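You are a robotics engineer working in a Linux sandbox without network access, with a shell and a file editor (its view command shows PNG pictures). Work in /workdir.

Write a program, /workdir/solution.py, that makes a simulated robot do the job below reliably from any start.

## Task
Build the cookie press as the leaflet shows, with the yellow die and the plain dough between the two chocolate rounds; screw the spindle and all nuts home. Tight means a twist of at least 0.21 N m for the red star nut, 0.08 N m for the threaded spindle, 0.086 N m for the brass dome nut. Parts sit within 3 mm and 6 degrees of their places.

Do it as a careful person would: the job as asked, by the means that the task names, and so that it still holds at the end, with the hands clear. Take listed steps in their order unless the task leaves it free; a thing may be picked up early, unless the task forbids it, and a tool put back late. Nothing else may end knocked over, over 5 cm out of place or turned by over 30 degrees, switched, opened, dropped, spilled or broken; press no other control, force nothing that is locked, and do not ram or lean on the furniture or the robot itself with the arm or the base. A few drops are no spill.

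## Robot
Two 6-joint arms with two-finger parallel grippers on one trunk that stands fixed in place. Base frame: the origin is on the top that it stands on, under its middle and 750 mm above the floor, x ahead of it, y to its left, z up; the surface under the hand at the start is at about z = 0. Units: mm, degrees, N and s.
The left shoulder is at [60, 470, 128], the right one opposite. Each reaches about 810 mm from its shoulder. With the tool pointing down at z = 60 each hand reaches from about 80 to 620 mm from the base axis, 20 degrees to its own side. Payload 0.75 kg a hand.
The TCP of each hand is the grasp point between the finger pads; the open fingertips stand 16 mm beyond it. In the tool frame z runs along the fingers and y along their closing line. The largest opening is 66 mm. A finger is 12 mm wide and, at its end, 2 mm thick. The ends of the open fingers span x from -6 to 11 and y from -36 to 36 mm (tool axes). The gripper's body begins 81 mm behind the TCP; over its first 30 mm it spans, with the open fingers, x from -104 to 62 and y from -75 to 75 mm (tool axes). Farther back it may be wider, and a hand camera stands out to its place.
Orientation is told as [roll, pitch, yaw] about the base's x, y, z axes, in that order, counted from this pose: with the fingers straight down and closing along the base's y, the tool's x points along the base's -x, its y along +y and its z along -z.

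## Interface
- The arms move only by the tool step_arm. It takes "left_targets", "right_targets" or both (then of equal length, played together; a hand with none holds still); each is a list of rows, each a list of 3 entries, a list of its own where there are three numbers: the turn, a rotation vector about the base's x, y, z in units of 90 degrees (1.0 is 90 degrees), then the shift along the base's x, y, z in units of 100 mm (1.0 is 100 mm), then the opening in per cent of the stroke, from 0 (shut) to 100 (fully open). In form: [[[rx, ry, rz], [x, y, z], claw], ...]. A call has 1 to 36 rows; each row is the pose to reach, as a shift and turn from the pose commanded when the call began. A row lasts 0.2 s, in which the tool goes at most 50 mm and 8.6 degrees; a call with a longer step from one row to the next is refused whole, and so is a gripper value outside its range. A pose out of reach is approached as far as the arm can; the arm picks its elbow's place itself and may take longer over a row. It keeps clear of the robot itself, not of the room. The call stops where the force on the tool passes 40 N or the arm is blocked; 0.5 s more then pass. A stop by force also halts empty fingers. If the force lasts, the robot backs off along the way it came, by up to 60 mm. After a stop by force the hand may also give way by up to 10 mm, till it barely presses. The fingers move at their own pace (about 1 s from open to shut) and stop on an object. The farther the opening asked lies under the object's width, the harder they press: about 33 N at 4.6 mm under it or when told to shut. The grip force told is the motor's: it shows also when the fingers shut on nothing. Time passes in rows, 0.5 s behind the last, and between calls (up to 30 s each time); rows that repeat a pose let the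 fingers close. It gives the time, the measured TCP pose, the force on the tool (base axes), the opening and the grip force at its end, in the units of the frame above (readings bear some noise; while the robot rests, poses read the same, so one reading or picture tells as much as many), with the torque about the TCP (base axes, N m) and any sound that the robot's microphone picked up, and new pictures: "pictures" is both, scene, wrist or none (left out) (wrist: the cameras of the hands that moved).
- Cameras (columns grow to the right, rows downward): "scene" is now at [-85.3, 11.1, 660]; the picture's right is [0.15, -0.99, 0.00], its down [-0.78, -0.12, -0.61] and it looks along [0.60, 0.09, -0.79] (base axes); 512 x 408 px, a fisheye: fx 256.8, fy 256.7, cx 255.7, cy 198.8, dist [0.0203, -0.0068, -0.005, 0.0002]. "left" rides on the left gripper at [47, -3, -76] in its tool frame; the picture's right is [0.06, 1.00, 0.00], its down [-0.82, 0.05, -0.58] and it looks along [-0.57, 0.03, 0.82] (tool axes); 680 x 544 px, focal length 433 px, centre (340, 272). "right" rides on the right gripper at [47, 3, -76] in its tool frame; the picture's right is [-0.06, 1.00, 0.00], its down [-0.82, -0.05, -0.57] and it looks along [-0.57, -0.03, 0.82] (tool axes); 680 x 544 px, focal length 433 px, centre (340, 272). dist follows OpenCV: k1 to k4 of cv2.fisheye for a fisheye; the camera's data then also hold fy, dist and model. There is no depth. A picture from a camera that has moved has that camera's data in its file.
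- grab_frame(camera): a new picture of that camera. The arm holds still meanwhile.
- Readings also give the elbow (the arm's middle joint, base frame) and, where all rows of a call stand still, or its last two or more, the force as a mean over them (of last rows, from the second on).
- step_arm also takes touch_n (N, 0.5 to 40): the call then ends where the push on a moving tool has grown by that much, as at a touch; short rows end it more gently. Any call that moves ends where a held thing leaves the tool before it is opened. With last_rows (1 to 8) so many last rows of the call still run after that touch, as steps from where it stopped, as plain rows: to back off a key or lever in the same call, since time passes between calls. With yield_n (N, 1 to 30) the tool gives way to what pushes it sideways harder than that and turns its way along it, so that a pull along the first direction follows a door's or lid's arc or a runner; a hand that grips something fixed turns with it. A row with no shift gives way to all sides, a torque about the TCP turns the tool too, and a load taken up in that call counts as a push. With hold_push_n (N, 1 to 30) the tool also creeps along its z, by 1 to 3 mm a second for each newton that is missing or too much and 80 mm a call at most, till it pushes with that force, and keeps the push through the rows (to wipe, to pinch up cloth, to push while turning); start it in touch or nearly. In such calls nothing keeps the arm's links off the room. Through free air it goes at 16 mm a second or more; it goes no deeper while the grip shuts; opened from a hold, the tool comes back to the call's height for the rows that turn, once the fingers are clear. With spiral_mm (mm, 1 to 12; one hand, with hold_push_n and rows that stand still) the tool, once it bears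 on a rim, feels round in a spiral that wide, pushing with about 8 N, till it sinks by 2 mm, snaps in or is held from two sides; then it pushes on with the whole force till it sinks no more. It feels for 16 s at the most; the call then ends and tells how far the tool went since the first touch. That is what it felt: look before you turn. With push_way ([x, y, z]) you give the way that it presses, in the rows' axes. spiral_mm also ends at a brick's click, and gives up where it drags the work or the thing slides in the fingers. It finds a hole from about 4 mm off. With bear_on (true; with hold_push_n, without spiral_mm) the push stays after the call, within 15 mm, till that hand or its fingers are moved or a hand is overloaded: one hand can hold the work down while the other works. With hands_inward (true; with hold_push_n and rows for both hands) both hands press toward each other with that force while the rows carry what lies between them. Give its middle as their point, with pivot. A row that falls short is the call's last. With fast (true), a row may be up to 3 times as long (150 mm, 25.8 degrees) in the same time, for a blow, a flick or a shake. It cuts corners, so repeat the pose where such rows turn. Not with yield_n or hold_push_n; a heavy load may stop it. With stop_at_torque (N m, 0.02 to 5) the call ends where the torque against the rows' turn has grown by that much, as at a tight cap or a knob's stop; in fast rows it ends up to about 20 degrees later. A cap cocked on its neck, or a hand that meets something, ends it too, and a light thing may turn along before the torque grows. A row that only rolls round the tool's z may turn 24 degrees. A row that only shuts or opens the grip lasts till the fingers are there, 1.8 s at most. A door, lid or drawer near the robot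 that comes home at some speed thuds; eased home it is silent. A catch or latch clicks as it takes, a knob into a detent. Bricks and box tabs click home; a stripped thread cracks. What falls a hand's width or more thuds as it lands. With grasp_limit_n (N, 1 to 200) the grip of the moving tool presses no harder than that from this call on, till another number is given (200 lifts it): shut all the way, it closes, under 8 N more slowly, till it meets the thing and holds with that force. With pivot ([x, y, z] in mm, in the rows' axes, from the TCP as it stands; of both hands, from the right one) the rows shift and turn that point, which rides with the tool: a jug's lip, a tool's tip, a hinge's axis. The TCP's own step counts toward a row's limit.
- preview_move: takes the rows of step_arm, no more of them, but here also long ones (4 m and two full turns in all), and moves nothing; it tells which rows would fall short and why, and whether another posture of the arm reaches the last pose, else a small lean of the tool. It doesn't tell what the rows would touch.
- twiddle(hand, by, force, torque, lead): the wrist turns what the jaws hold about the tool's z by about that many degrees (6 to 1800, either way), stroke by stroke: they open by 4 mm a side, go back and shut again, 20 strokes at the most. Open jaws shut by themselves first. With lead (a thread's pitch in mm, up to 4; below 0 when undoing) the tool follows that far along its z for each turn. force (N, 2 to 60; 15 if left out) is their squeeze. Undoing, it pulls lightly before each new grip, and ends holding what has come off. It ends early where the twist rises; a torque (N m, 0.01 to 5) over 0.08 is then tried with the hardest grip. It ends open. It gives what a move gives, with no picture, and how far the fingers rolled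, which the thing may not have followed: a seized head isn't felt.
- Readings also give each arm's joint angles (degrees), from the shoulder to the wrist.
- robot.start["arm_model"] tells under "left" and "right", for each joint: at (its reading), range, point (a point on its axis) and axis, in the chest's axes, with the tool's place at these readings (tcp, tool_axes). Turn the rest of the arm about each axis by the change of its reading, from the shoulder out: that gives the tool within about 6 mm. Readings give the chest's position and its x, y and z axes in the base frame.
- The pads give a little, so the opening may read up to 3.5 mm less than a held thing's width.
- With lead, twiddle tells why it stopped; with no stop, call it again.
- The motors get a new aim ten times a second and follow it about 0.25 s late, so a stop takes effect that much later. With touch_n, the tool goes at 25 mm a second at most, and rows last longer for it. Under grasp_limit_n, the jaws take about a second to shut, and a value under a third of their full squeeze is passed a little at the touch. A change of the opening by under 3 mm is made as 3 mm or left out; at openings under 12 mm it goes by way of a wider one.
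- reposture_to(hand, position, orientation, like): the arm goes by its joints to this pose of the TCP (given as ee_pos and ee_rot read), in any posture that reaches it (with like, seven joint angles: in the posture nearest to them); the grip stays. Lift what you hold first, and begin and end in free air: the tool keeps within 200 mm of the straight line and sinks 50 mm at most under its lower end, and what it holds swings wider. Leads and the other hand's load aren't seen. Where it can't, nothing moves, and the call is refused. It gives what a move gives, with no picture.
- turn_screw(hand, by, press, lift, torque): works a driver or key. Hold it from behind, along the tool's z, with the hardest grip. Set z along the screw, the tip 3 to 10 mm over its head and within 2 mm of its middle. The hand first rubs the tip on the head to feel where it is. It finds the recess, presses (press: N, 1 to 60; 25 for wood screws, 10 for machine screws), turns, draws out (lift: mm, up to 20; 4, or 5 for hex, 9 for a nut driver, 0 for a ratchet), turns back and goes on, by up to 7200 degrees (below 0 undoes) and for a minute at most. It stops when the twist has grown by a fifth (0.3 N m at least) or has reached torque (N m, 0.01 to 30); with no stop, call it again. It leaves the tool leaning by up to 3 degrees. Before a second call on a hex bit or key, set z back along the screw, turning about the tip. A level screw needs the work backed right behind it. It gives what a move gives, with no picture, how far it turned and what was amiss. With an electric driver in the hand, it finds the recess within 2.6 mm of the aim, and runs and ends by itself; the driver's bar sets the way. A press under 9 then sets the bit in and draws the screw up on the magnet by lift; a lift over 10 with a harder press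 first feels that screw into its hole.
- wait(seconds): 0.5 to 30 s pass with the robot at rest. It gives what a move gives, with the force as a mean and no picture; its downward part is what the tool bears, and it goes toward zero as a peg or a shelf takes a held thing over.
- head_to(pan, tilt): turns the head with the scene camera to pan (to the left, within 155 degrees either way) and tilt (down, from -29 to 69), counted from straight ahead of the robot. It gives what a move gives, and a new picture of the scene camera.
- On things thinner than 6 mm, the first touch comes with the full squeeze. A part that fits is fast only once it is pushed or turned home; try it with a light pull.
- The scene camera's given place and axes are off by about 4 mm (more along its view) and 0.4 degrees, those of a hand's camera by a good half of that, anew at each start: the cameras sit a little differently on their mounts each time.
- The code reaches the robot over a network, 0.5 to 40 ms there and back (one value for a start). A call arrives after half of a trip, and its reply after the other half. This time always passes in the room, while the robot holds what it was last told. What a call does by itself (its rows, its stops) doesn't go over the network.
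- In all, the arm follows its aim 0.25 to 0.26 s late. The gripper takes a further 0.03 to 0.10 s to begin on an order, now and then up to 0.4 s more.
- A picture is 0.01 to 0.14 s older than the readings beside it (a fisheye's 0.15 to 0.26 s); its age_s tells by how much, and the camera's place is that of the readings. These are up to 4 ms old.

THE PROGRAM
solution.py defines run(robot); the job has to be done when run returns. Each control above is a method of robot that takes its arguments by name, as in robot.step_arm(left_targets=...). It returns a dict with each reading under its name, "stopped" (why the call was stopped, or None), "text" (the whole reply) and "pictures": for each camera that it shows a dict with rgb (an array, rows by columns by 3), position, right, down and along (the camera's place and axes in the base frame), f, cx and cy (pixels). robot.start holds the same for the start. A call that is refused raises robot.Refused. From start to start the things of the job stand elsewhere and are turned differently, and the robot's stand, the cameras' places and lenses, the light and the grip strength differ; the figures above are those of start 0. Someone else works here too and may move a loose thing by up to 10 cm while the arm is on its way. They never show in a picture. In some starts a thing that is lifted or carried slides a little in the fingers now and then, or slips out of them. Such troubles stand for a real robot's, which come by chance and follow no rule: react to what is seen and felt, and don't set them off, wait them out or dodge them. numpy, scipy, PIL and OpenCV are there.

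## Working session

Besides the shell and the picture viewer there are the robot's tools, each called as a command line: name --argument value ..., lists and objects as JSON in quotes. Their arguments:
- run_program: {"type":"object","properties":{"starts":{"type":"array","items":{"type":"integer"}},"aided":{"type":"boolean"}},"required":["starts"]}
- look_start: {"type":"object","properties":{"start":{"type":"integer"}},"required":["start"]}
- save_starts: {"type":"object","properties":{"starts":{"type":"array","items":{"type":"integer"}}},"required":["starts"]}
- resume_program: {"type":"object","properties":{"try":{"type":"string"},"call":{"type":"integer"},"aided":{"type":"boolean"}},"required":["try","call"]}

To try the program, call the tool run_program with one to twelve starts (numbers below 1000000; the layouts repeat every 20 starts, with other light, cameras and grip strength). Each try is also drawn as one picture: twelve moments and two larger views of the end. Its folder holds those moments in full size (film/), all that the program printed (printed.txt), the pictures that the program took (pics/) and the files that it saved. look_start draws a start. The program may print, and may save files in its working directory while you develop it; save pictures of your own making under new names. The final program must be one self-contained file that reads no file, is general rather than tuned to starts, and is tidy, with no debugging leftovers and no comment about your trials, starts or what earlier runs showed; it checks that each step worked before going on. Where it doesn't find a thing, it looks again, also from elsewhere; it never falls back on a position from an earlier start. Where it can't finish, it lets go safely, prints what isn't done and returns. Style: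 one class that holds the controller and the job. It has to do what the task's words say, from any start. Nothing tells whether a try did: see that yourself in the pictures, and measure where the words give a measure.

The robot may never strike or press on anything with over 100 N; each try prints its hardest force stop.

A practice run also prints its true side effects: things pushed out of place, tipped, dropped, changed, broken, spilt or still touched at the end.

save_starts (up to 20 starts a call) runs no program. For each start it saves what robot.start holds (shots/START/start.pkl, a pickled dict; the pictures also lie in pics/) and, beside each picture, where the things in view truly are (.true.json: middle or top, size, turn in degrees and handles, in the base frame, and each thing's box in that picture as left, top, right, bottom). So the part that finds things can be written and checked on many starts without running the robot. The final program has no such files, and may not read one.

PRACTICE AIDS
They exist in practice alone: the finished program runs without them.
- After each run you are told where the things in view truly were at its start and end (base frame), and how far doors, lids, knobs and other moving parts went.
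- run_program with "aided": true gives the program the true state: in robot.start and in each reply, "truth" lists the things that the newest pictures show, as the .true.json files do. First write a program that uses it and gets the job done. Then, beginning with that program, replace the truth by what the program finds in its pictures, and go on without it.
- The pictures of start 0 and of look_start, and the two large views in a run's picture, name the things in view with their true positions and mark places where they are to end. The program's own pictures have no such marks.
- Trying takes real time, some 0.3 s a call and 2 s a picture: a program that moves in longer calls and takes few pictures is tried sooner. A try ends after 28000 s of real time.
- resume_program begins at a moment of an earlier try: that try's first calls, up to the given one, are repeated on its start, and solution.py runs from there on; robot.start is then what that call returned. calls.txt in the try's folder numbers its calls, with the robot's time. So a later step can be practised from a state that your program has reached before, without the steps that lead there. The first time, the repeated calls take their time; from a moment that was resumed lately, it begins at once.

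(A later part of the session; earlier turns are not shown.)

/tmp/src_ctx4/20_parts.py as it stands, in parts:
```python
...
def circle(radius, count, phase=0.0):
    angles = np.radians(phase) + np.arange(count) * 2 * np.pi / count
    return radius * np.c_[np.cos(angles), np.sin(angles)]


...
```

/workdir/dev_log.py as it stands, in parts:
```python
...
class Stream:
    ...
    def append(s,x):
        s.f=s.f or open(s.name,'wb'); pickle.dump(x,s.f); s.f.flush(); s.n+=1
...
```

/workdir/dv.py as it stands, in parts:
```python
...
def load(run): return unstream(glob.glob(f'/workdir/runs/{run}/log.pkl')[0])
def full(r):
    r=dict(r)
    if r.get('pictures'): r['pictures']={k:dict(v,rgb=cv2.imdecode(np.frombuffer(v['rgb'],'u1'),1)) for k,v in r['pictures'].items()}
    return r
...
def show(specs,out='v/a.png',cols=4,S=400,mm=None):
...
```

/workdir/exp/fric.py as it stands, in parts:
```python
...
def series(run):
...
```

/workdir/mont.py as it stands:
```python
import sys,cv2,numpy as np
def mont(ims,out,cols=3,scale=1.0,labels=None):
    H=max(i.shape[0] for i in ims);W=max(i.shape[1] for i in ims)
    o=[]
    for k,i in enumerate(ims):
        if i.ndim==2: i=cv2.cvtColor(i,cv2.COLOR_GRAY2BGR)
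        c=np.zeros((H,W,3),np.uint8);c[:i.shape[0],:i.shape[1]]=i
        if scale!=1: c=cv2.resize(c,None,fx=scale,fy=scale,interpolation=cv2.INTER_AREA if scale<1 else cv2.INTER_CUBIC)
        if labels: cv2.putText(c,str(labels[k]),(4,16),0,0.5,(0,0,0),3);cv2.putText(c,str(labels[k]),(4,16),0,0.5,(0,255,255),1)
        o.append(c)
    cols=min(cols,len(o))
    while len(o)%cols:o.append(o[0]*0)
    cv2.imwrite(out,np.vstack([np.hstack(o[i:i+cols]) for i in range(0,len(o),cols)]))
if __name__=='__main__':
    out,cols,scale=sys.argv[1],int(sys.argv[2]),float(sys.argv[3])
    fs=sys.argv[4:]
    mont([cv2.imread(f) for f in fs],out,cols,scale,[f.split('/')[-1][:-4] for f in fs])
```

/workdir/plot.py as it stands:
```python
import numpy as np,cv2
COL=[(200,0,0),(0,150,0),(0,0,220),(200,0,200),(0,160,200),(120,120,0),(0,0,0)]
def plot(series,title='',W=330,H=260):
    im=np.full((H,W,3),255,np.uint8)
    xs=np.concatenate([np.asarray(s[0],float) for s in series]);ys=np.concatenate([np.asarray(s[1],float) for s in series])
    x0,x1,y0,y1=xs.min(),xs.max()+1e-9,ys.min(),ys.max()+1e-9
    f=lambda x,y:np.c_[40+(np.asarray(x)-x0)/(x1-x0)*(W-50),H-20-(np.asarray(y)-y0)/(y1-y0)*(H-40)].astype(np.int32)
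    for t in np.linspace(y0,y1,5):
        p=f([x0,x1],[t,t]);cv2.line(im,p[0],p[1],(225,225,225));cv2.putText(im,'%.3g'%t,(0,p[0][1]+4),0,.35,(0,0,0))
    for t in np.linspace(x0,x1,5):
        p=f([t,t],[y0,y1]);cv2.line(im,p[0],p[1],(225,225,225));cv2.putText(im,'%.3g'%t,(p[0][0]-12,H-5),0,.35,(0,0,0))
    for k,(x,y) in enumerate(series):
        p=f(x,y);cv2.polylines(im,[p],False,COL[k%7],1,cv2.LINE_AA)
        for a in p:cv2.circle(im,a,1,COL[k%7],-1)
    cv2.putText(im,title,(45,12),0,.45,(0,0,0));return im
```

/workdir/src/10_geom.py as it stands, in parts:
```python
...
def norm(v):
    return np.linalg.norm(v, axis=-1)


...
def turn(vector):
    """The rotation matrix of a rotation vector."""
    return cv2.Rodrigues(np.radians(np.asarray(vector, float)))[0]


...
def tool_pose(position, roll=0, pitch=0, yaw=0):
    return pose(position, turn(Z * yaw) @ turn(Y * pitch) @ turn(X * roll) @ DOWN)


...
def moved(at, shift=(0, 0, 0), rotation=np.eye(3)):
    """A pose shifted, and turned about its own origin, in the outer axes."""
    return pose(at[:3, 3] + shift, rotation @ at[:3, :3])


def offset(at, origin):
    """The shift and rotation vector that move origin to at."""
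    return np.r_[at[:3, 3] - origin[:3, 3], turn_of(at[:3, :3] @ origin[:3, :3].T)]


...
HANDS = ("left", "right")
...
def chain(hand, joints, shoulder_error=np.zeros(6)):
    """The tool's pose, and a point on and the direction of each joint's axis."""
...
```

```bash
cd /workdir; d=$(ls -d runs/* | tail -1); echo $d; grep -v "  \(feel\|settle\|option\)\|travel" $d/log.txt | cut -c1-220 | head -120
```

```text
runs/014_start7
[0 473s] STATE 4 call 0
[2 478s] fit barrel 0.69 [-0.05 -0.15 -0.19  0.01 -0.   -0.  ] [410.58 -33.     9.1 ]
[10 486s] gripped barrel 44.2 12.9
[13 492s] fit barrel 0.75 [-0.36 -0.5   0.21 -0.21 -0.02  0.03] [168.17  63.73 106.37]
[15 495s] fit barrel 0.68 [ 0.41  0.02 -0.03  0.16 -0.12 -0.01] [148.88  81.91  83.6 ]
[17 498s] fit barrel 0.68 [ 0.3   0.26  0.09  0.25 -0.44  0.01] [168.06  39.82  85.74]
[17 498s] fit cup 0.81 [-0.41 -0.44  0.01  0.03 -0.    0.01] [161.09  60.09  51.13]
[25 507s] set in barrel 0 left 8.2 depth -0.2
[28 509s] fit barrel 0.79 [-0.24 -0.3   0.25 -0.05  0.14 -0.01] [161.07  63.12  93.89]
[30 512s] fit barrel 0.69 [ 0.2   0.24 -0.16  0.07 -0.11  0.  ] [148.61  82.28  95.2 ]
[32 515s] fit barrel 0.71 [ 0.04 -0.35  0.2  -0.13 -0.04  0.02] [173.    40.24  99.65]
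[32 515s] fit cup 0.71 [-0.36 -0.19 -0.12  0.01 -0.    0.  ] [160.73  59.89  51.01]
[37 522s] set in barrel 1 left 6.3 depth 1.7
[50 532s] set in barrel 2 left 0.4 depth 7.6
[56 544s] fit barrel 0.8 [ 1.88  0.82 -0.26  0.27  0.15 38.55] [162.49  60.87  72.75]
[56 544s] seated barrel [ 1.52  1.37 -0.27] 0.5
[56 544s] STATE 5 call 56
[58 550s] fit chocolate dough 1 0.69 [ 0.46 -0.23 -0.17  0.   -0.    0.  ] [ 332.29 -138.92    9.72]
[66 558s] gripped chocolate dough 1 31.0 1.6
[69 564s] fit chocolate dough 1 0.55 [ 1.17  2.73 -2.54  6.99 -1.89  1.5 ] [166.49  63.2  166.42]
[71 567s] fit chocolate dough 1 0.58 [ 0.61  0.61 -1.05 -1.62  0.12 -1.  ] [126.68  92.96 155.96]
[73 571s] fit chocolate dough 1 0.57 [-0.1  -0.31  0.07  0.19 -0.13 -0.  ] [186.63  63.39 183.57]
[73 571s] fit barrel 0.82 [ 0.28 -0.27  0.04 -0.15  0.02 -0.03] [162.78  60.6   72.79]
[85 581s] set in chocolate dough 1 0 left 74.2 depth 5.8
[91 591s] fit chocolate dough 1 0.48 [-0.51 -3.95  2.45 -3.33 -2.37 -0.1 ] [162.27  56.65  75.24]
[93 596s] fit chocolate dough 1 0.39 [-4.4  -2.25 -0.17  0.19  9.98 22.23] [158.38  58.36  72.62]
[93 596s] SETBACK chocolate dough 1 the chocolate dough 1 is not on its seat
[99 606s] fit chocolate dough 1 0.07 [ 3.29 -3.6   3.37 -1.52 -2.72  9.14] [166.07  57.01  76.15]
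[101 610s] fit chocolate dough 1 0.14 [ 0.18 -2.14  1.19  3.92  3.9  24.31] [162.96  58.46  73.98]
[106 623s] search chocolate dough 1 0.23 (array([172.6 , 184.21,  20.93]), np.float64(0.0))
[108 628s] search chocolate dough 1 0.04 (array([238.74, -93.17,  10.99]), np.float64(180.0))
[112 637s] search chocolate dough 1 0 False
[114 643s] search chocolate dough 1 0 False
[118 650s] search chocolate dough 1 0 False
[120 654s] search chocolate dough 1 0 False
[125 672s] search chocolate dough 1 0.01 (array([ 276.94, -122.22,   17.99]), np.float64(90.0))
[127 676s] search chocolate dough 1 0.0 (array([ 276.91, -122.17,   18.  ]), np.float64(90.0))
[132 689s] search chocolate dough 1 0 False
[134 696s] search chocolate dough 1 0.16 (array([240.39, 294.29,  10.96]), np.float64(0.0))
[138 705s] search chocolate dough 1 0 False
[140 708s] search chocolate dough 1 0 False
[144 717s] search chocolate dough 1 0.18 (array([392.4, 268.2,  28. ]), np.float64(29.0))
[146 721s] search chocolate dough 1 0.04 (array([240.42, 291.14,  10.95]), np.float64(180.0))
[150 730s] search chocolate dough 1 0 False
[152 735s] search chocolate dough 1 0.27 (array([363.57, 230.74,  27.87]), np.float64(25.0))
[156 742s] search chocolate dough 1 0 False
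[158 746s] search chocolate dough 1 0 False
[163 761s] search chocolate dough 1 0 False
[165 766s] search chocolate dough 1 0 False
[170 776s] search chocolate dough 1 0.35 (array([411.79, 274.79,  27.67]), np.float64(90.0))
[172 784s] search chocolate dough 1 0.4 (array([411.08, 272.63,  23.19]), np.float64(95.0))
[177 800s] search chocolate dough 1 0 False
[179 804s] search chocolate dough 1 0 False
[184 819s] search chocolate dough 1 0.1 (array([226.49, 305.77,  27.02]), np.float64(23.0))
[186 823s] search chocolate dough 1 0.17 (array([229.37, 482.06,  28.04]), np.float64(90.0))
[190 831s] search chocolate dough 1 0.07 (array([384.57, 335.4 ,  21.07]), np.float64(0.0))
[192 835s] search chocolate dough 1 0.07 (array([384.57, 335.4 ,  21.07]), np.float64(0.0))
[197 848s] search chocolate dough 1 0.0 (array([ 451.43, -284.88,   21.01]), np.float64(0.0))
[199 855s] search chocolate dough 1 0 False
[204 867s] search chocolate dough 1 0.38 (array([384.5 , 579.53,  21.01]), np.float64(0.0))
[206 875s] search chocolate dough 1 0.38 (array([384.5 , 579.53,  21.01]), np.float64(0.0))
[211 889s] search chocolate dough 1 0 False
[213 893s] search chocolate dough 1 0 False
[217 899s] search chocolate dough 1 0 False
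[219 903s] search chocolate dough 1 0 False
[224 918s] search chocolate dough 1 0 False
[226 923s] search chocolate dough 1 0 False
[230 930s] search chocolate dough 1 0.38 (array([326.29, 637.57,  26.89]), np.float64(27.0))
[232 938s] search chocolate dough 1 0.37 (array([333.38, 636.55,  18.18]), np.float64(90.0))
[237 950s] search chocolate dough 1 0 False
[239 954s] search chocolate dough 1 0 False
[244 967s] search chocolate dough 1 0.44 (array([465.78, 632.32,  22.05]), np.float64(95.0))
[246 972s] search chocolate dough 1 0.27 (array([345.63, 604.73,  16.54]), np.float64(177.0))
[246 972s] SETBACK chocolate dough 1 the chocolate dough 1 is nowhere to be seen
[267 997s] fit chocolate dough 1 0.05 [-4.12 -1.29 -0.27 -1.86 -3.47 -7.01] [158.65  59.31  72.52]
[269 1002s] fit chocolate dough 1 0.1 [-0.57  0.62  1.94 -1.96 -1.55  6.14] [162.21  61.22  74.73]
[273 1010s] search chocolate dough 1 0 False
[275 1014s] search chocolate dough 1 0.15 (array([250.05, -64.97,  27.37]), np.float64(25.0))
[279 1022s] search chocolate dough 1 0.0 (array([ 54.53, -67.75,  11.02]), np.float64(0.0))
[281 1029s] search chocolate dough 1 0.0 (array([ 54.53, -67.75,  11.02]), np.float64(0.0))
[285 1037s] search chocolate dough 1 0 False
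[287 1041s] search chocolate dough 1 0 False
[292 1058s] search chocolate dough 1 0.01 (array([ 256.93, -118.04,   18.01]), np.float64(90.0))
[294 1063s] search chocolate dough 1 0.01 (array([ 276.79, -121.83,   18.02]), np.float64(90.0))
[299 1076s] search chocolate dough 1 0 False
[301 1082s] search chocolate dough 1 0.12 (array([239.24, 293.33,  10.95]), np.float64(180.0))
[305 1093s] search chocolate dough 1 0 False
[308 1102s] search chocolate dough 1 0 False
[313 1115s] search chocolate dough 1 0.02 (array([338.74, 293.06,  20.86]), np.float64(0.0))
[315 1122s] search chocolate dough 1 0.24 (array([302.85, 350.07,  17.5 ]), np.float64(23.0))
[319 1131s] search chocolate dough 1 0 False
[321 1136s] search chocolate dough 1 0 False
[325 1143s] search chocolate dough 1 0 False
[327 1147s] search chocolate dough 1 0 False
[332 1163s] search chocolate dough 1 0 False
[334 1168s] search chocolate dough 1 0 False
[339 1178s] search chocolate dough 1 0.31 (array([402.77, 266.99,  28.2 ]), np.float64(90.0))
[341 1186s] search chocolate dough 1 0.28 (array([415.65, 260.26,  18.09]), np.float64(90.0))
[345 1195s] search chocolate dough 1 0.03 (array([ 267.2 , -111.92,   27.85]), np.float64(90.0))
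[348 1205s] search chocolate dough 1 0.0 (array([ 357.5 , -333.56,   18.27]), np.float64(90.0))
[353 1218s] search chocolate dough 1 0.11 (array([227.98, 300.13,  28.11]), np.float64(26.0))
[355 1222s] search chocolate dough 1 0.15 (array([229.22, 483.51,  28.03]), np.float64(90.0))
[359 1230s] search chocolate dough 1 0.09 (array([382.08, 343.93,  22.51]), np.float64(93.0))
[361 1234s] search chocolate dough 1 0.09 (array([382.08, 343.93,  22.51]), np.float64(93.0))
[366 1247s] search chocolate dough 1 0.0 (array([ 458.21, -284.67,   18.01]), np.float64(90.0))
[368 1254s] search chocolate dough 1 0 False
[373 1265s] search chocolate dough 1 0.41 (array([382.35, 591.79,  11.07]), np.float64(0.0))
[375 1273s] search chocolate dough 1 0.41 (array([382.35, 591.79,  11.07]), np.float64(0.0))
[380 1287s] search chocolate dough 1 0 False
[382 1291s] search chocolate dough 1 0 False
[386 1298s] search chocolate dough 1 0 False
[388 1301s] search chocolate dough 1 0 False
[393 1316s] search chocolate dough 1 0 False
[395 1321s] search chocolate dough 1 0 False
[399 1328s] search chocolate dough 1 0.39 (array([336.67, 640.88,  15.19]), np.float64(87.0))
[401 1336s] search chocolate dough 1 0.42 (array([333.14, 636.93,  18.22]), np.float64(90.0))
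[406 1348s] search chocolate dough 1 0 False
[408 1352s] search chocolate dough 1 0 False
[413 1364s] search chocolate dough 1 0.45 (array([465.44, 632.18,  22.34]), np.float64(95.0))
[415 1369s] search chocolate dough 1 0.24 (array([467.69, 638.29,  17.71]), np.float64(90.0))
```

```bash
cd /workdir; awk -F'[][ ]' '$2<=86' runs/014_start7/log.txt | grep "feel\|settle\|set in" | cut -c1-120; cat > /tmp/s.py <<'EOF'
from dv import *
show([('014_start7','choc',56,101)],cols=6,S=300)
EOF
./py /tmp/s.py
```

```text
[4 480s]   feel [  1.37   2.07 -16.96   0.21   0.35   0.35] 0.0 [0.7, -0.1, 2.3] 58.6
[5 481s]   feel [ 1.18  1.38 -9.44  0.21  0.21  0.33] 0.0 [-0.1, 1.2, 1.8] 58.6
[6 482s]   feel [ 1.04  0.33 -1.3   0.36 -0.07 -0.08] 0.0 [-0.9, -1.0, 1.8] 58.6
[7 483s]   feel [ 2.03  1.37  3.85  0.86 -0.56 -0.18] 0.0 [-5.1, -5.6, -0.6] 58.6
[7 483s]   settle [ 2.03  1.37  3.85  0.86 -0.56 -0.18]
[8 484s]   settle [ 0.52  0.58  0.11  0.57  0.   -0.15]
[9 484s]   settle [-0.54 -0.19 -0.62  0.28  0.29  0.05]
[18 502s]   settle [-0.78 -2.06 -2.51  0.23 -0.08  0.38]
[19 502s]   settle [-0.06 -2.14  3.29  0.69 -0.27  0.43]
[20 503s]   settle [-0.89  0.63  2.56  1.22 -0.18  0.4 ]
[21 504s]   settle [-0.96 -1.55 -1.32  0.31 -0.03  0.29]
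[22 504s]   settle [ 0.47 -0.54 -1.03  0.61 -0.31 -0.39]
[23 505s]   settle [ 0.31  0.36 -1.03  0.7  -0.26 -0.27]
[24 506s]   feel [-0.33  1.2  -4.05  1.5  -0.24  0.13] 0.0 [-1.2, -5.3, -0.1] 43.9
[25 507s]   feel [ 0.06 -1.65 -6.22 -0.07 -0.15 -0.17] 4.2 [2.0, 14.0, 2.6] 43.9
[25 507s] set in barrel 0 left 8.2 depth -0.2
[33 519s]   settle [-1.76  1.64 -2.96  0.14 -0.09  0.05]
[34 519s]   settle [ 0.1   0.15  0.15  0.13 -0.45  0.02]
[35 520s]   feel [ 1.12  1.24 -5.07  0.64 -0.71 -0.04] 0.0 [-1.2, -9.6, -1.9] 43.9
[36 521s]   feel [ 0.06 -1.27 -4.85  0.1  -0.58 -0.1 ] 1.8 [0.3, 3.8, 3.0] 43.9
[37 522s]   feel [-0.14 -0.38 -4.25  0.4  -0.51 -0.05] 3.2 [-1.2, -2.5, 0.4] 43.9
[37 522s] set in barrel 1 left 6.3 depth 1.7
[40 524s]   settle [-1.28 -1.22 -5.74 -0.38  0.18 -0.01]
[41 525s]   settle [-0.26 -0.14 -1.65  0.14 -0.09 -0.15]
[42 526s]   settle [-0.02 -0.06 -0.45  0.27 -0.12 -0.14]
[43 526s]   feel [ 0.29 -1.04 -7.24  0.05 -0.14 -0.27] 0.3 [-0.7, 0.9, 3.1] 43.9
[44 527s]   feel [-0.28  0.43 -4.65  0.49 -0.1  -0.2 ] 0.0 [0.4, 3.5, 1.6] 43.9
[45 528s]   feel [ 0.2   0.4  -2.35  0.77 -0.16 -0.27] 0.0 [-0.5, -6.4, -1.1] 43.9
[46 529s]   feel [ 0.53  1.03  0.44  1.18 -0.26  0.07] 0.0 [-1.3, -10.5, -2.4] 43.9
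[47 529s]   feel [ 0.26 -0.81 -1.05  0.9  -0.2   0.04] 0.6 [0.2, -4.5, 0.7] 43.9
[48 530s]   feel [-0.13 -1.77 -0.64  0.63 -0.13  0.01] 1.2 [0.7, 6.3, 4.6] 43.9
[49 531s]   feel [-0.02 -0.11 -0.75  0.99 -0.14 -0.04] 2.4 [-1.1, -7.9, -0.8] 43.9
[50 532s]   feel [-0.26 -0.88 -0.45  0.85 -0.11 -0.06] 3.2 [0.1, 6.7, 6.9] 43.9
[50 532s] set in barrel 2 left 0.4 depth 7.6
[60 552s]   feel [  1.33   2.32 -19.71   0.39   0.2    0.16] 0.0 [-1.3, -0.8, 0.9] 50.2
[61 552s]   feel [  1.41   0.86 -12.75   0.39  -0.22   0.32] 0.3 [-0.1, 0.7, 1.4] 50.2
[62 553s]   feel [ 0.62  0.02 -4.7   0.61 -0.29 -0.07] 0.0 [0.5, 1.3, 2.3] 50.2
[63 554s]   feel [ 0.03  0.52 -0.56  0.96 -0.36 -0.23] 0.1 [-0.5, -0.2, 2.0] 50.2
[64 555s]   feel [ 0.24  0.54  1.15  1.03 -0.43 -0.13] 0.0 [-1.0, -1.3, 3.1] 50.2
[64 555s]   settle [ 0.24  0.54  1.15  1.03 -0.43 -0.13]
[65 555s]   settle [ 0.15 -0.62  1.25  0.75 -0.43 -0.07]
[74 573s]   settle [-2.22 -4.34  5.22  0.15  0.03  0.21]
[75 574s]   settle [-0.33 -0.78  5.41  1.07 -0.41  0.21]
[76 575s]   settle [-0.13 -0.53  5.21  1.17 -0.44  0.01]
[77 576s]   settle [-0.09  1.75  4.8   1.56 -0.54  0.01]
[78 576s]   settle [-0.21 -1.14  2.02  0.76 -0.43 -0.  ]
[79 577s]   settle [-0.15 -1.41  0.21  0.05 -0.35 -0.01]
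[80 578s]   settle [-0.04 -1.16  1.61  0.15 -0.38 -0.01]
[81 578s]   settle [ 0.42  1.08 -0.9   0.64 -0.5  -0.01]
[82 579s]   settle [ 0.15 -0.72 -1.19  0.05 -0.35 -0.01]
[83 580s]   feel [-0.01 -1.57 -7.9  -0.43 -0.23 -0.01] 0.2 [3.2, 15.8, 3.4] 31.7
[84 581s]   feel [-0.46  0.9  -2.42  0.71 -0.21  0.01] 0.0 [-0.9, -6.6, -1.4] 31.7
[85 581s]   feel [-0.09  0.49 -0.21  0.88 -0.36  0.01] 0.0 [-1.0, -3.9, 0.0] 31.7
[85 581s] set in chocolate dough 1 0 left 74.2 depth 5.8
```

View /workdir/v/a.png

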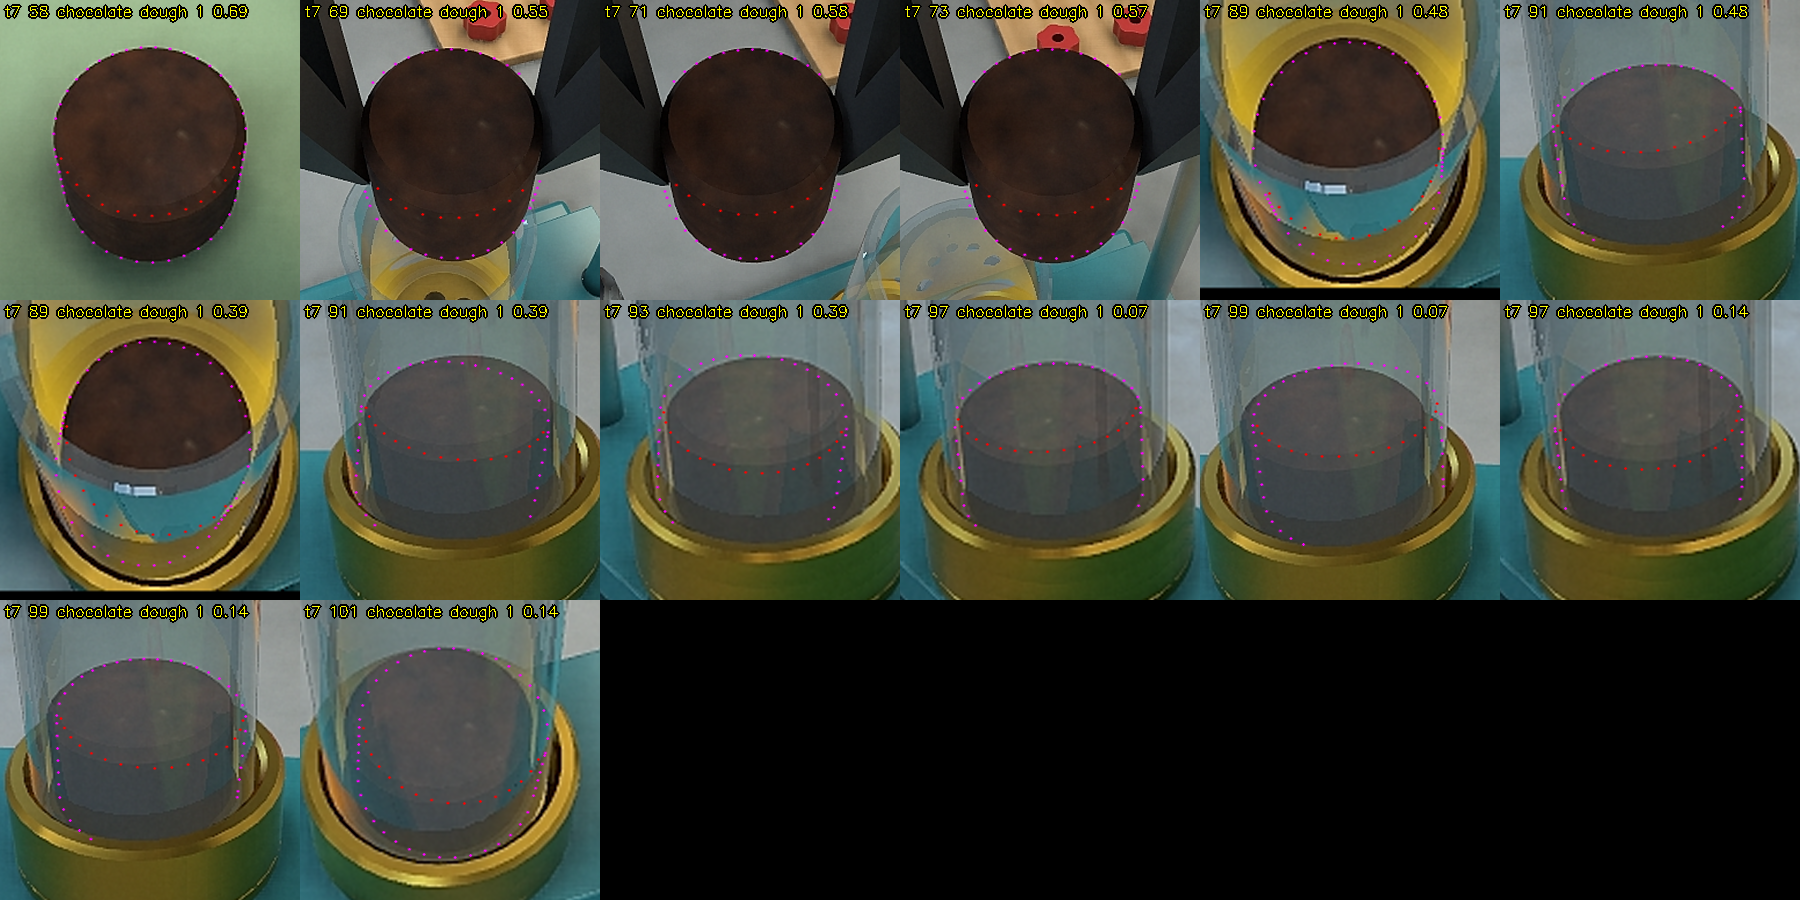

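```bash
cd /workdir; cat > /tmp/s.py <<'EOF'
from dv import *
sys.path.insert(0,'exp')
from fric import series
for run in ('014_start7','009_start7','012_start2'):
    log=load(run);S=series(run)
    for h in HANDS:
        s=[x for x in S if x.h==h]
        if len(s)<60: continue
        lag=np.array([x.c-x.q for x in s]);print(run,h,len(s))
        for k in range(0,len(s),len(s)//5): print('  ',lag[k:k+len(s)//5].mean(0),lag[k:k+len(s)//5].std(0))
        T=[]
        for x in s:
            r=log[x.i][2];t,p,a=chain(h,x.q)
            T.append(-(np.cross(a,t[:3,3]-p)@np.array(r[h+'_ft_force'])/1000+a@np.array(r[h+'_ft_torque'])))
        T=np.array(T);one=np.array([x.n==1 and np.abs(x.dc).max()>1e-3 for x in s])[1:];zero=np.array([np.abs(x.dc).max()<1e-3 for x in s])[1:]
        dT=np.diff(T,axis=0);dl=np.diff(lag,axis=0)
        print('  T std',T.std(0),'dT zero',dT[zero].std(0),'dq zero',dl[zero].std(0))
        if one.sum()>10:
            K=(dT[one]*dl[one]).sum(0)/(dl[one]**2).sum(0);print('  K',K,'res',(dT[one]-K*dl[one]).std(0),one.sum())
EOF
./py /tmp/s.py
```

```text
014_start7 left 593
   [-0.07 -0.3  -0.03  0.13 -0.61  0.18] [0.53 0.58 0.52 0.39 0.42 0.46]
   [-0.07 -0.23 -0.26  0.15 -0.52  0.17] [0.55 0.55 0.48 0.38 0.42 0.54]
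   [-0.04 -0.25 -0.37  0.16 -0.39  0.07] [0.52 0.57 0.52 0.37 0.41 0.53]
   [-0.1  -0.29 -0.31  0.14 -0.39  0.12] [0.52 0.56 0.54 0.4  0.43 0.54]
   [-0.07 -0.24 -0.41  0.11 -0.35  0.2 ] [0.49 0.52 0.59 0.42 0.47 0.52]
   [ 0.02 -0.35 -0.33  0.27 -0.73  0.34] [0.04 0.17 0.19 0.1  0.24 0.12]
  T std [0.44 0.58 1.72 0.21 1.1  0.08] dT zero [0.21 0.27 0.37 0.15 0.18 0.03] dq zero [0.06 0.05 0.07 0.06 0.08 0.09]
  K [ 0.3  -0.17  0.04  0.09  0.43  0.  ] res [0.3  0.33 0.38 0.15 0.21 0.04] 222
014_start7 right 325
   [-0.96 -0.09  0.98  1.57 -1.29 -0.24] [0.21 1.25 1.62 0.65 1.19 0.4 ]
   [-0.5   0.52  0.78  0.16 -1.25  0.02] [1.03 0.93 0.8  1.06 1.18 0.9 ]
   [-0.05  1.17  1.08 -0.1  -2.45  0.35] [1.6  0.6  0.85 1.2  1.11 1.38]
   [-0.34  1.1   1.18  0.1  -2.4   0.12] [1.41 0.66 0.76 1.19 1.02 1.22]
   [-0.05  1.05  1.37 -0.12 -2.78  0.41] [1.72 0.6  0.83 1.23 1.22 1.46]
  T std [0.39 0.7  1.58 0.21 1.04 0.07] dT zero [0.28 0.36 0.6  0.13 0.42 0.03] dq zero [0.06 0.05 0.07 0.07 0.08 0.12]
  K [-0.15  0.27  1.76  0.17  1.51  0.08] res [0.34 0.93 1.6  0.15 1.13 0.05] 109
009_start7 left 140
   [ 0.09 -0.11 -0.03 -0.2  -0.17  0.27] [0.63 0.66 0.75 0.63 0.57 0.68]
   [-0.35 -0.68  0.22 -0.24 -0.83  0.64] [1.24 0.91 0.79 0.48 1.22 0.68]
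   [-0.39  0.83 -1.83  1.35  0.81  1.97] [0.61 0.41 0.4  0.63 0.35 0.58]
   [ 0.25  0.63 -0.34 -0.61 -0.63  3.05] [0.64 1.93 1.57 0.8  1.65 0.62]
   [ 0.92 -1.67  2.26 -1.57 -2.58  4.2 ] [0.28 1.04 0.98 1.09 1.03 1.4 ]
  T std [0.79 0.82 1.63 0.29 1.04 0.08] dT zero [0.76 0.43 0.58 0.19 0.37 0.05] dq zero [0.26 0.07 0.07 0.25 0.13 0.1 ]
  K [1.03 0.96 1.42 0.17 0.04 0.01] res [0.29 0.33 0.67 0.23 0.36 0.09] 57
009_start7 right 184
   [ 0.28 -0.13  0.86 -0.22 -0.72  0.07] [0.73 0.77 0.69 0.83 0.64 0.97]
   [ 0.42 -0.46  0.23  0.75 -1.22 -1.03] [0.66 0.97 0.69 0.92 0.89 0.97]
   [ 0.22  0.67 -0.85 -0.55 -0.08  0.45] [0.46 0.99 1.14 0.51 1.05 0.68]
   [ 0.59 -0.   -0.38 -1.17 -0.45  0.66] [0.25 0.8  0.63 0.2  0.6  0.36]
   [ 0.2  -0.03 -0.63 -0.68 -0.03  0.46] [0.34 0.7  0.75 0.48 0.9  0.43]
   [ 0.37 -0.93 -0.22 -0.96 -0.66  0.74] [0.6  0.29 1.19 0.58 1.37 0.58]
  T std [0.58 1.05 1.84 0.29 1.23 0.07] dT zero [0.33 0.57 0.95 0.23 0.61 0.05] dq zero [0.07 0.05 0.12 0.12 0.21 0.12]
  K [ 0.45  1.14  2.67 -0.    1.61  0.14] res [0.45 1.25 1.74 0.19 1.01 0.06] 74
012_start2 left 79
   [-0.08 -0.52  0.54  0.18 -0.06 -0.11] [0.37 0.76 0.55 0.61 0.37 0.91]
   [-0.26 -0.23  0.67  0.14 -0.73  0.01] [0.66 0.48 0.31 0.7  0.48 0.5 ]
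   [-0.11 -0.83  0.8  -0.11 -1.09  0.9 ] [0.27 1.19 0.89 0.31 1.03 0.59]
   [ 0.02 -1.8   1.76  0.19 -1.87  0.78] [0.47 0.81 0.41 0.48 0.53 0.86]
   [-0.73 -1.61  1.1  -0.93 -2.32  1.07] [0.81 0.66 0.63 0.92 0.76 0.29]
   [-0.74 -1.57  1.72  0.89 -2.09 -0.71] [0.46 0.85 0.46 0.6  0.96 0.85]
  T std [0.83 0.69 2.06 0.74 1.6  0.09] dT zero [0.47 0.47 0.4  0.31 0.25 0.05] dq zero [0.03 0.12 0.17 0.14 0.31 0.06]
  K [0.58 1.03 3.03 1.33 1.8  0.17] res [0.55 0.51 0.77 0.29 0.68 0.07] 33
012_start2 right 223
   [ 0.34 -0.13  0.48 -0.01 -0.67 -0.1 ] [0.58 0.65 0.6  0.82 0.66 0.85]
   [ 2.59 -0.9   0.22  1.17 -0.78 -1.21] [2.47 1.08 0.78 1.12 0.79 1.08]
   [-0.07  0.79 -1.35 -0.22  0.54  0.07] [0.2  0.78 0.56 0.24 0.31 0.25]
   [ 0.12  0.99 -1.6  -0.37  0.75  0.17] [0.3  0.65 0.27 0.23 0.21 0.26]
   [ 0.2   0.83 -1.5  -0.32  0.73  0.18] [0.28 0.61 0.35 0.23 0.23 0.19]
   [ 0.43  0.52 -1.35 -0.25  0.52  0.17] [0.02 1.   0.21 0.21 0.21 0.11]
  T std [2.07 2.01 1.75 0.28 1.43 0.07] dT zero [0.22 0.34 0.25 0.1  0.19 0.03] dq zero [0.03 0.05 0.08 0.08 0.05 0.08]
  K [1.51 1.65 2.99 0.21 0.99 0.11] res [0.54 1.18 1.24 0.24 0.84 0.06] 152
```

```bash
cd /workdir; cat > /tmp/s.py <<'EOF'
from dv import *
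ims=[]
for run,h in (('009_start7','left'),('014_start7','right'),('014_start7','left'),('012_start2','right')):
    log=load(run);rd=lambda r:tool_pose(r[h+'_ee_pos'],*r[h+'_ee_rot']);C=rd(log[0][2]);D=[]
    for i,(nm,a,r) in enumerate(log):
        if nm!='step_arm' or h+'_targets' not in a: continue
        w=a[h+'_targets'][-1];C=moved(C,100*np.array(w[1]),turn(90*np.array(w[0])))
        D.append((offset(C,rd(r)),len(a[h+'_targets']),norm(np.array(w[1]))<1e-5,'grasp_limit_n' in a))
    D=D[:220];im=np.full((450,1800,3),255,'u1')
    for j in range(3):
        cv2.line(im,(0,75+150*j),(1800,75+150*j),(200,200,200))
        for k,(o,n,z,g) in enumerate(D):
            cv2.circle(im,(8*k+5,int(75+150*j-30*o[3+j])),3,(0,200,0) if g else (150,150,150) if z else (0,0,255) if n==1 else (255,0,0),-1)
    ims.append(im)
cv2.imwrite('v/a.png',np.vstack(ims))
EOF
./py /tmp/s.py
```

```text
(no output)
```

View /workdir/v/a.png

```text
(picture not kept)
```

```bash
cd /workdir; cat > /tmp/s.py <<'EOF'
from dv import *
sys.path.insert(0,'exp')
from fric import series
S=[x for x in series('014_start7') if x.h=='left']
for x in S[100:114]: print(x.i,x.n,x.dc,x.dq)
A=[]
for run in ('014_start7','009_start7','012_start2','012_start3','012_start5','012_start9','012_start8'):
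    S=series(run)
    for a,b,c in zip(S,S[1:],S[2:]):
        if all(x.n==1 and np.abs(x.dc).max()>.05 for x in (a,b,c)) and c.i==a.i+2: A.append([x.dc-x.dq for x in (a,b,c)])
A=np.clip(A,-.6,.6);print(len(A),A[:,0].std(0))
print([np.corrcoef(A[:,0,j],A[:,1,j])[0,1].round(2) for j in range(6)]);print([np.corrcoef(A[:,0,j],A[:,2,j])[0,1].round(2) for j in range(6)])
S=[x for x in series('014_start7') if x.h=='right']
for x in S[17:26]+S[38:51]+S[73:86]: print(x.i,x.n,x.dc,x.dq,x.c-x.q)
EOF
./py /tmp/s.py
```

```text
246 1 [0. 0. 0. 0. 0. 0.] [ 0.    0.02 -0.05  0.    0.03 -0.  ]
247 1 [-0.01  1.16 -0.94 -0.18  2.81  0.01] [ 0.02  1.   -0.62 -0.32  2.54  0.24]
248 1 [-0.01  1.57 -1.68 -0.19  2.84  0.25] [ 0.01  1.56 -1.65  0.04  2.77  0.14]
249 1 [-0.2   1.56 -1.68 -0.15  2.84  0.25] [-0.02  1.59 -1.63 -0.22  2.76  0.38]
250 1 [-0.21  1.56 -1.68 -0.2   2.84  0.26] [-0.03  1.59 -1.72 -0.25  2.73  0.29]
251 1 [-0.21  1.56 -1.67 -0.21  2.83  0.26] [ 0.02  1.62 -1.75 -0.25  3.02  0.21]
252 1 [-0.18  1.56 -1.67 -0.22  2.83  0.27] [-0.03  1.59 -1.81 -0.12  3.01  0.36]
253 1 [-0.2   1.56 -1.67 -0.22  2.83  0.27] [-0.1   1.33 -1.35 -0.17  2.46  0.26]
254 1 [-0.2   1.56 -1.67 -0.23  2.83  0.27] [-0.36  1.59 -1.62 -0.28  2.7  -0.03]
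255 1 [-0.2   1.56 -1.66 -0.22  2.83  0.24] [-0.26  1.67 -1.79 -0.17  3.05  0.03]
256 1 [-0.2   1.56 -1.66 -0.22  2.83  0.27] [-0.07  1.78 -1.97 -0.19  2.89  0.22]
257 1 [-0.2   1.55 -1.65 -0.22  2.82  0.27] [-0.37  1.53 -1.7  -0.24  2.81  0.38]
258 1 [-0.21  1.55 -1.64 -0.22  2.82  0.27] [-0.21  1.62 -1.62 -0.21  2.85  0.27]
264 17 [-79.2  -19.39  25.23 -17.37 -38.59  -9.61] [-79.1  -18.29  24.53 -17.36 -38.24  -9.19]
843 [0.21 0.24 0.25 0.24 0.26 0.25]
[np.float64(0.56), np.float64(0.07), np.float64(-0.05), np.float64(-0.07), np.float64(0.01), np.float64(0.03)]
[np.float64(0.4), np.float64(-0.02), np.float64(-0.07), np.float64(-0.18), np.float64(-0.28), np.float64(-0.2)]
18 6 [ 1.53  5.88 -8.14 -0.04  2.67  1.32] [ 1.04  5.39 -9.35 -0.02  3.71  1.21] [-0.83 -0.99  2.95  1.83 -2.88 -0.02]
19 1 [-0.13  1.35 -0.4   0.23  0.5  -0.27] [ 0.02  0.57  0.07  0.11 -0.15  0.1 ] [-0.98 -0.21  2.48  1.95 -2.23 -0.38]
20 1 [-0.02 -2.12  0.02 -0.13  0.34 -0.33] [-0.05 -0.05 -0.05 -0.16  0.6  -0.16] [-0.95 -2.27  2.55  1.98 -2.49 -0.55]
21 1 [-0.03 -0.07 -0.01  0.21 -0.22 -0.26] [ 0.03 -0.59  0.34 -0.01 -0.67  0.01] [-1.01 -1.76  2.2   2.2  -2.04 -0.82]
22 1 [ 0.    0.49 -0.03  0.09  0.42 -0.2 ] [-0.    0.02 -0.02  0.3   0.25 -0.71] [-1.01 -1.29  2.2   1.99 -1.87 -0.31]
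23 1 [ 0.    0.01  0.02 -0.27  0.04  0.51] [ 0.   -0.14  0.24 -0.07 -0.02  0.12] [-1.01 -1.14  1.97  1.79 -1.81  0.08]
24 1 [ 0.01  1.43 -0.01 -0.06 -0.29  0.22] [ 0.    0.84 -0.45 -0.17  0.44  0.34] [-1.   -0.55  2.41  1.91 -2.54 -0.04]
25 1 [-0.02 -2.91  2.38  0.17 -2.31  0.11] [ 0.   -1.38  2.06  0.16 -2.26  0.01] [-1.03 -2.08  2.74  1.92 -2.59  0.06]
26 1 [-0.    0.   -0.43  0.01  0.08 -0.19] [ 0.02 -0.23  0.17 -0.04 -0.35  0.02] [-1.05 -1.85  2.14  1.97 -2.15 -0.15]
39 2 [-0.08 -0.   -2.66  0.11  2.36 -0.34] [-0.02  0.53 -3.42 -0.03  2.76 -0.07] [-1.07 -0.98  2.6   1.98 -2.58 -0.6 ]
40 2 [ 0.24 -2.32  2.44 -0.49 -1.98  0.01] [ 0.   -1.35  2.6  -0.5  -2.36 -0.02] [-0.83 -1.95  2.44  1.99 -2.2  -0.57]
41 1 [-0.11  1.92 -0.12  0.17  0.13  0.02] [-0.01  0.31  0.19  0.2   0.03 -0.15] [-0.94 -0.34  2.12  1.96 -2.1  -0.4 ]
42 1 [-0.01  0.12  0.01  0.03 -0.06  0.1 ] [ 0.02  0.14 -0.03  0.01  0.03  0.03] [-0.96 -0.37  2.15  1.98 -2.18 -0.33]
43 1 [ 0.    0.27  0.01 -0.06 -0.14  0.1 ] [ 0.02 -0.07  0.46  0.06 -0.61 -0.03] [-0.98 -0.03  1.7   1.85 -1.71 -0.19]
44 1 [ 0.    0.08  0.01 -0.15  0.26  0.19] [-0.03  0.16  0.19 -0.11  0.08  0.02] [-0.95 -0.11  1.51  1.81 -1.53 -0.02]
45 1 [ 0.    0.16  0.02  0.18 -0.3   0.16] [ 0.04  0.34 -0.16  0.03  0.1  -0.04] [-0.99 -0.29  1.69  1.97 -1.93  0.18]
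46 1 [ 0.    0.22  0.02 -0.09 -0.12  0.23] [ 0.02  0.39 -0.17  0.01  0.25  0.33] [-1.   -0.46  1.88  1.86 -2.3   0.07]
47 1 [ 0.    0.14  0.   -0.14 -0.22 -0.06] [ 0.01  0.15 -0.15 -0.02 -0.28  0.02] [-1.01 -0.47  2.03  1.75 -2.23 -0.01]
48 1 [ 0.    0.13 -0.12 -0.05  0.22 -0.01] [-0.01 -0.1   0.27 -0.02 -0.45  0.01] [-1.   -0.24  1.63  1.73 -1.56 -0.03]
49 1 [-0.   -0.04 -0.    0.04  0.22 -0.01] [ 0.    0.   -0.04 -0.03  0.38 -0.1 ] [-1.   -0.28  1.67  1.8  -1.72  0.07]
50 1 [ 0.    0.01 -0.03  0.   -0.2   0.07] [-0.01  0.03  0.   -0.01 -0.18  0.  ] [-0.99 -0.31  1.63  1.81 -1.74  0.14]
51 1 [-0.    0.    0.    0.01 -0.38 -0.06] [0. 0. 0. 0. 0. 0.] [-1.   -0.31  1.64  1.82 -2.12  0.08]
74 3 [ 2.7   5.78 -4.15  0.32  5.01  2.87] [ 2.19  5.31 -3.44  0.14  4.12  2.71] [-0.34  0.41  0.62  0.89  0.1   0.32]
75 1 [-0.15 -0.9   0.14  0.23  0.74 -0.21] [ 0.01  0.02 -0.03  0.27  0.99  0.06] [-0.5  -0.51  0.78  0.86 -0.15  0.05]
76 1 [-0.   -0.31  0.03 -0.01  0.07 -0.13] [ 0.01  0.07 -0.16  0.01  0.2  -0.18] [-0.51 -0.88  0.97  0.83 -0.27  0.11]
77 1 [-0.   -0.3  -0.03 -0.01  0.13  0.01] [-0.05 -0.23  0.34  0.03  0.3  -0.05] [-0.46 -0.95  0.61  0.79 -0.44  0.17]
78 1 [-0.03 -0.41  0.01  0.14 -0.55 -0.  ] [ 0.02  0.1  -0.71  0.05 -0.2   0.03] [-0.51 -1.46  1.33  0.88 -0.79  0.14]
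79 1 [-0.   -0.88  1.52 -0.06 -1.05 -0.03] [-0.01 -0.9   1.3   0.06 -1.11 -0.01] [-0.5  -1.44  1.55  0.76 -0.73  0.12]
80 1 [ 0.    0.48 -0.24 -0.07  0.41  0.  ] [ 0.   -0.06  0.38  0.01 -0.22  0.  ] [-0.5  -0.89  0.92  0.69 -0.11  0.12]
81 1 [-0.   -0.69 -0.02 -0.03  0.19 -0.  ] [-0.01  0.1  -0.68  0.03  1.08  0.  ] [-0.5  -1.67  1.59  0.63 -1.    0.12]
82 1 [ 0.    0.64 -0.31 -0.04 -0.4  -0.01] [ 0.02 -0.21  0.35 -0.04 -0.73  0.01] [-0.52 -0.82  0.93  0.63 -0.67  0.09]
83 1 [-0.   -0.9   1.47 -0.05 -0.82 -0.01] [ 0.01 -0.59  1.44 -0.03 -1.34 -0.  ] [-0.53 -1.12  0.96  0.61 -0.15  0.08]
84 1 [ 0.01  2.08 -0.24 -0.07  0.46  0.02] [ 0.01  0.41  0.29 -0.24  0.41 -0.02] [-0.53  0.54  0.43  0.77 -0.1   0.12]
85 1 [ 0.    0.22  0.01  0.25 -0.33  0.01] [ 0.    0.27 -0.06  0.11 -0.02  0.02] [-0.53  0.5   0.5   0.91 -0.41  0.11]
86 1 [-0.    0.   -0.   -0.    0.13  0.  ] [ 0.01 -0.07  0.14 -0.01 -0.17  0.  ] [-0.54  0.56  0.36  0.92 -0.11  0.11]
```

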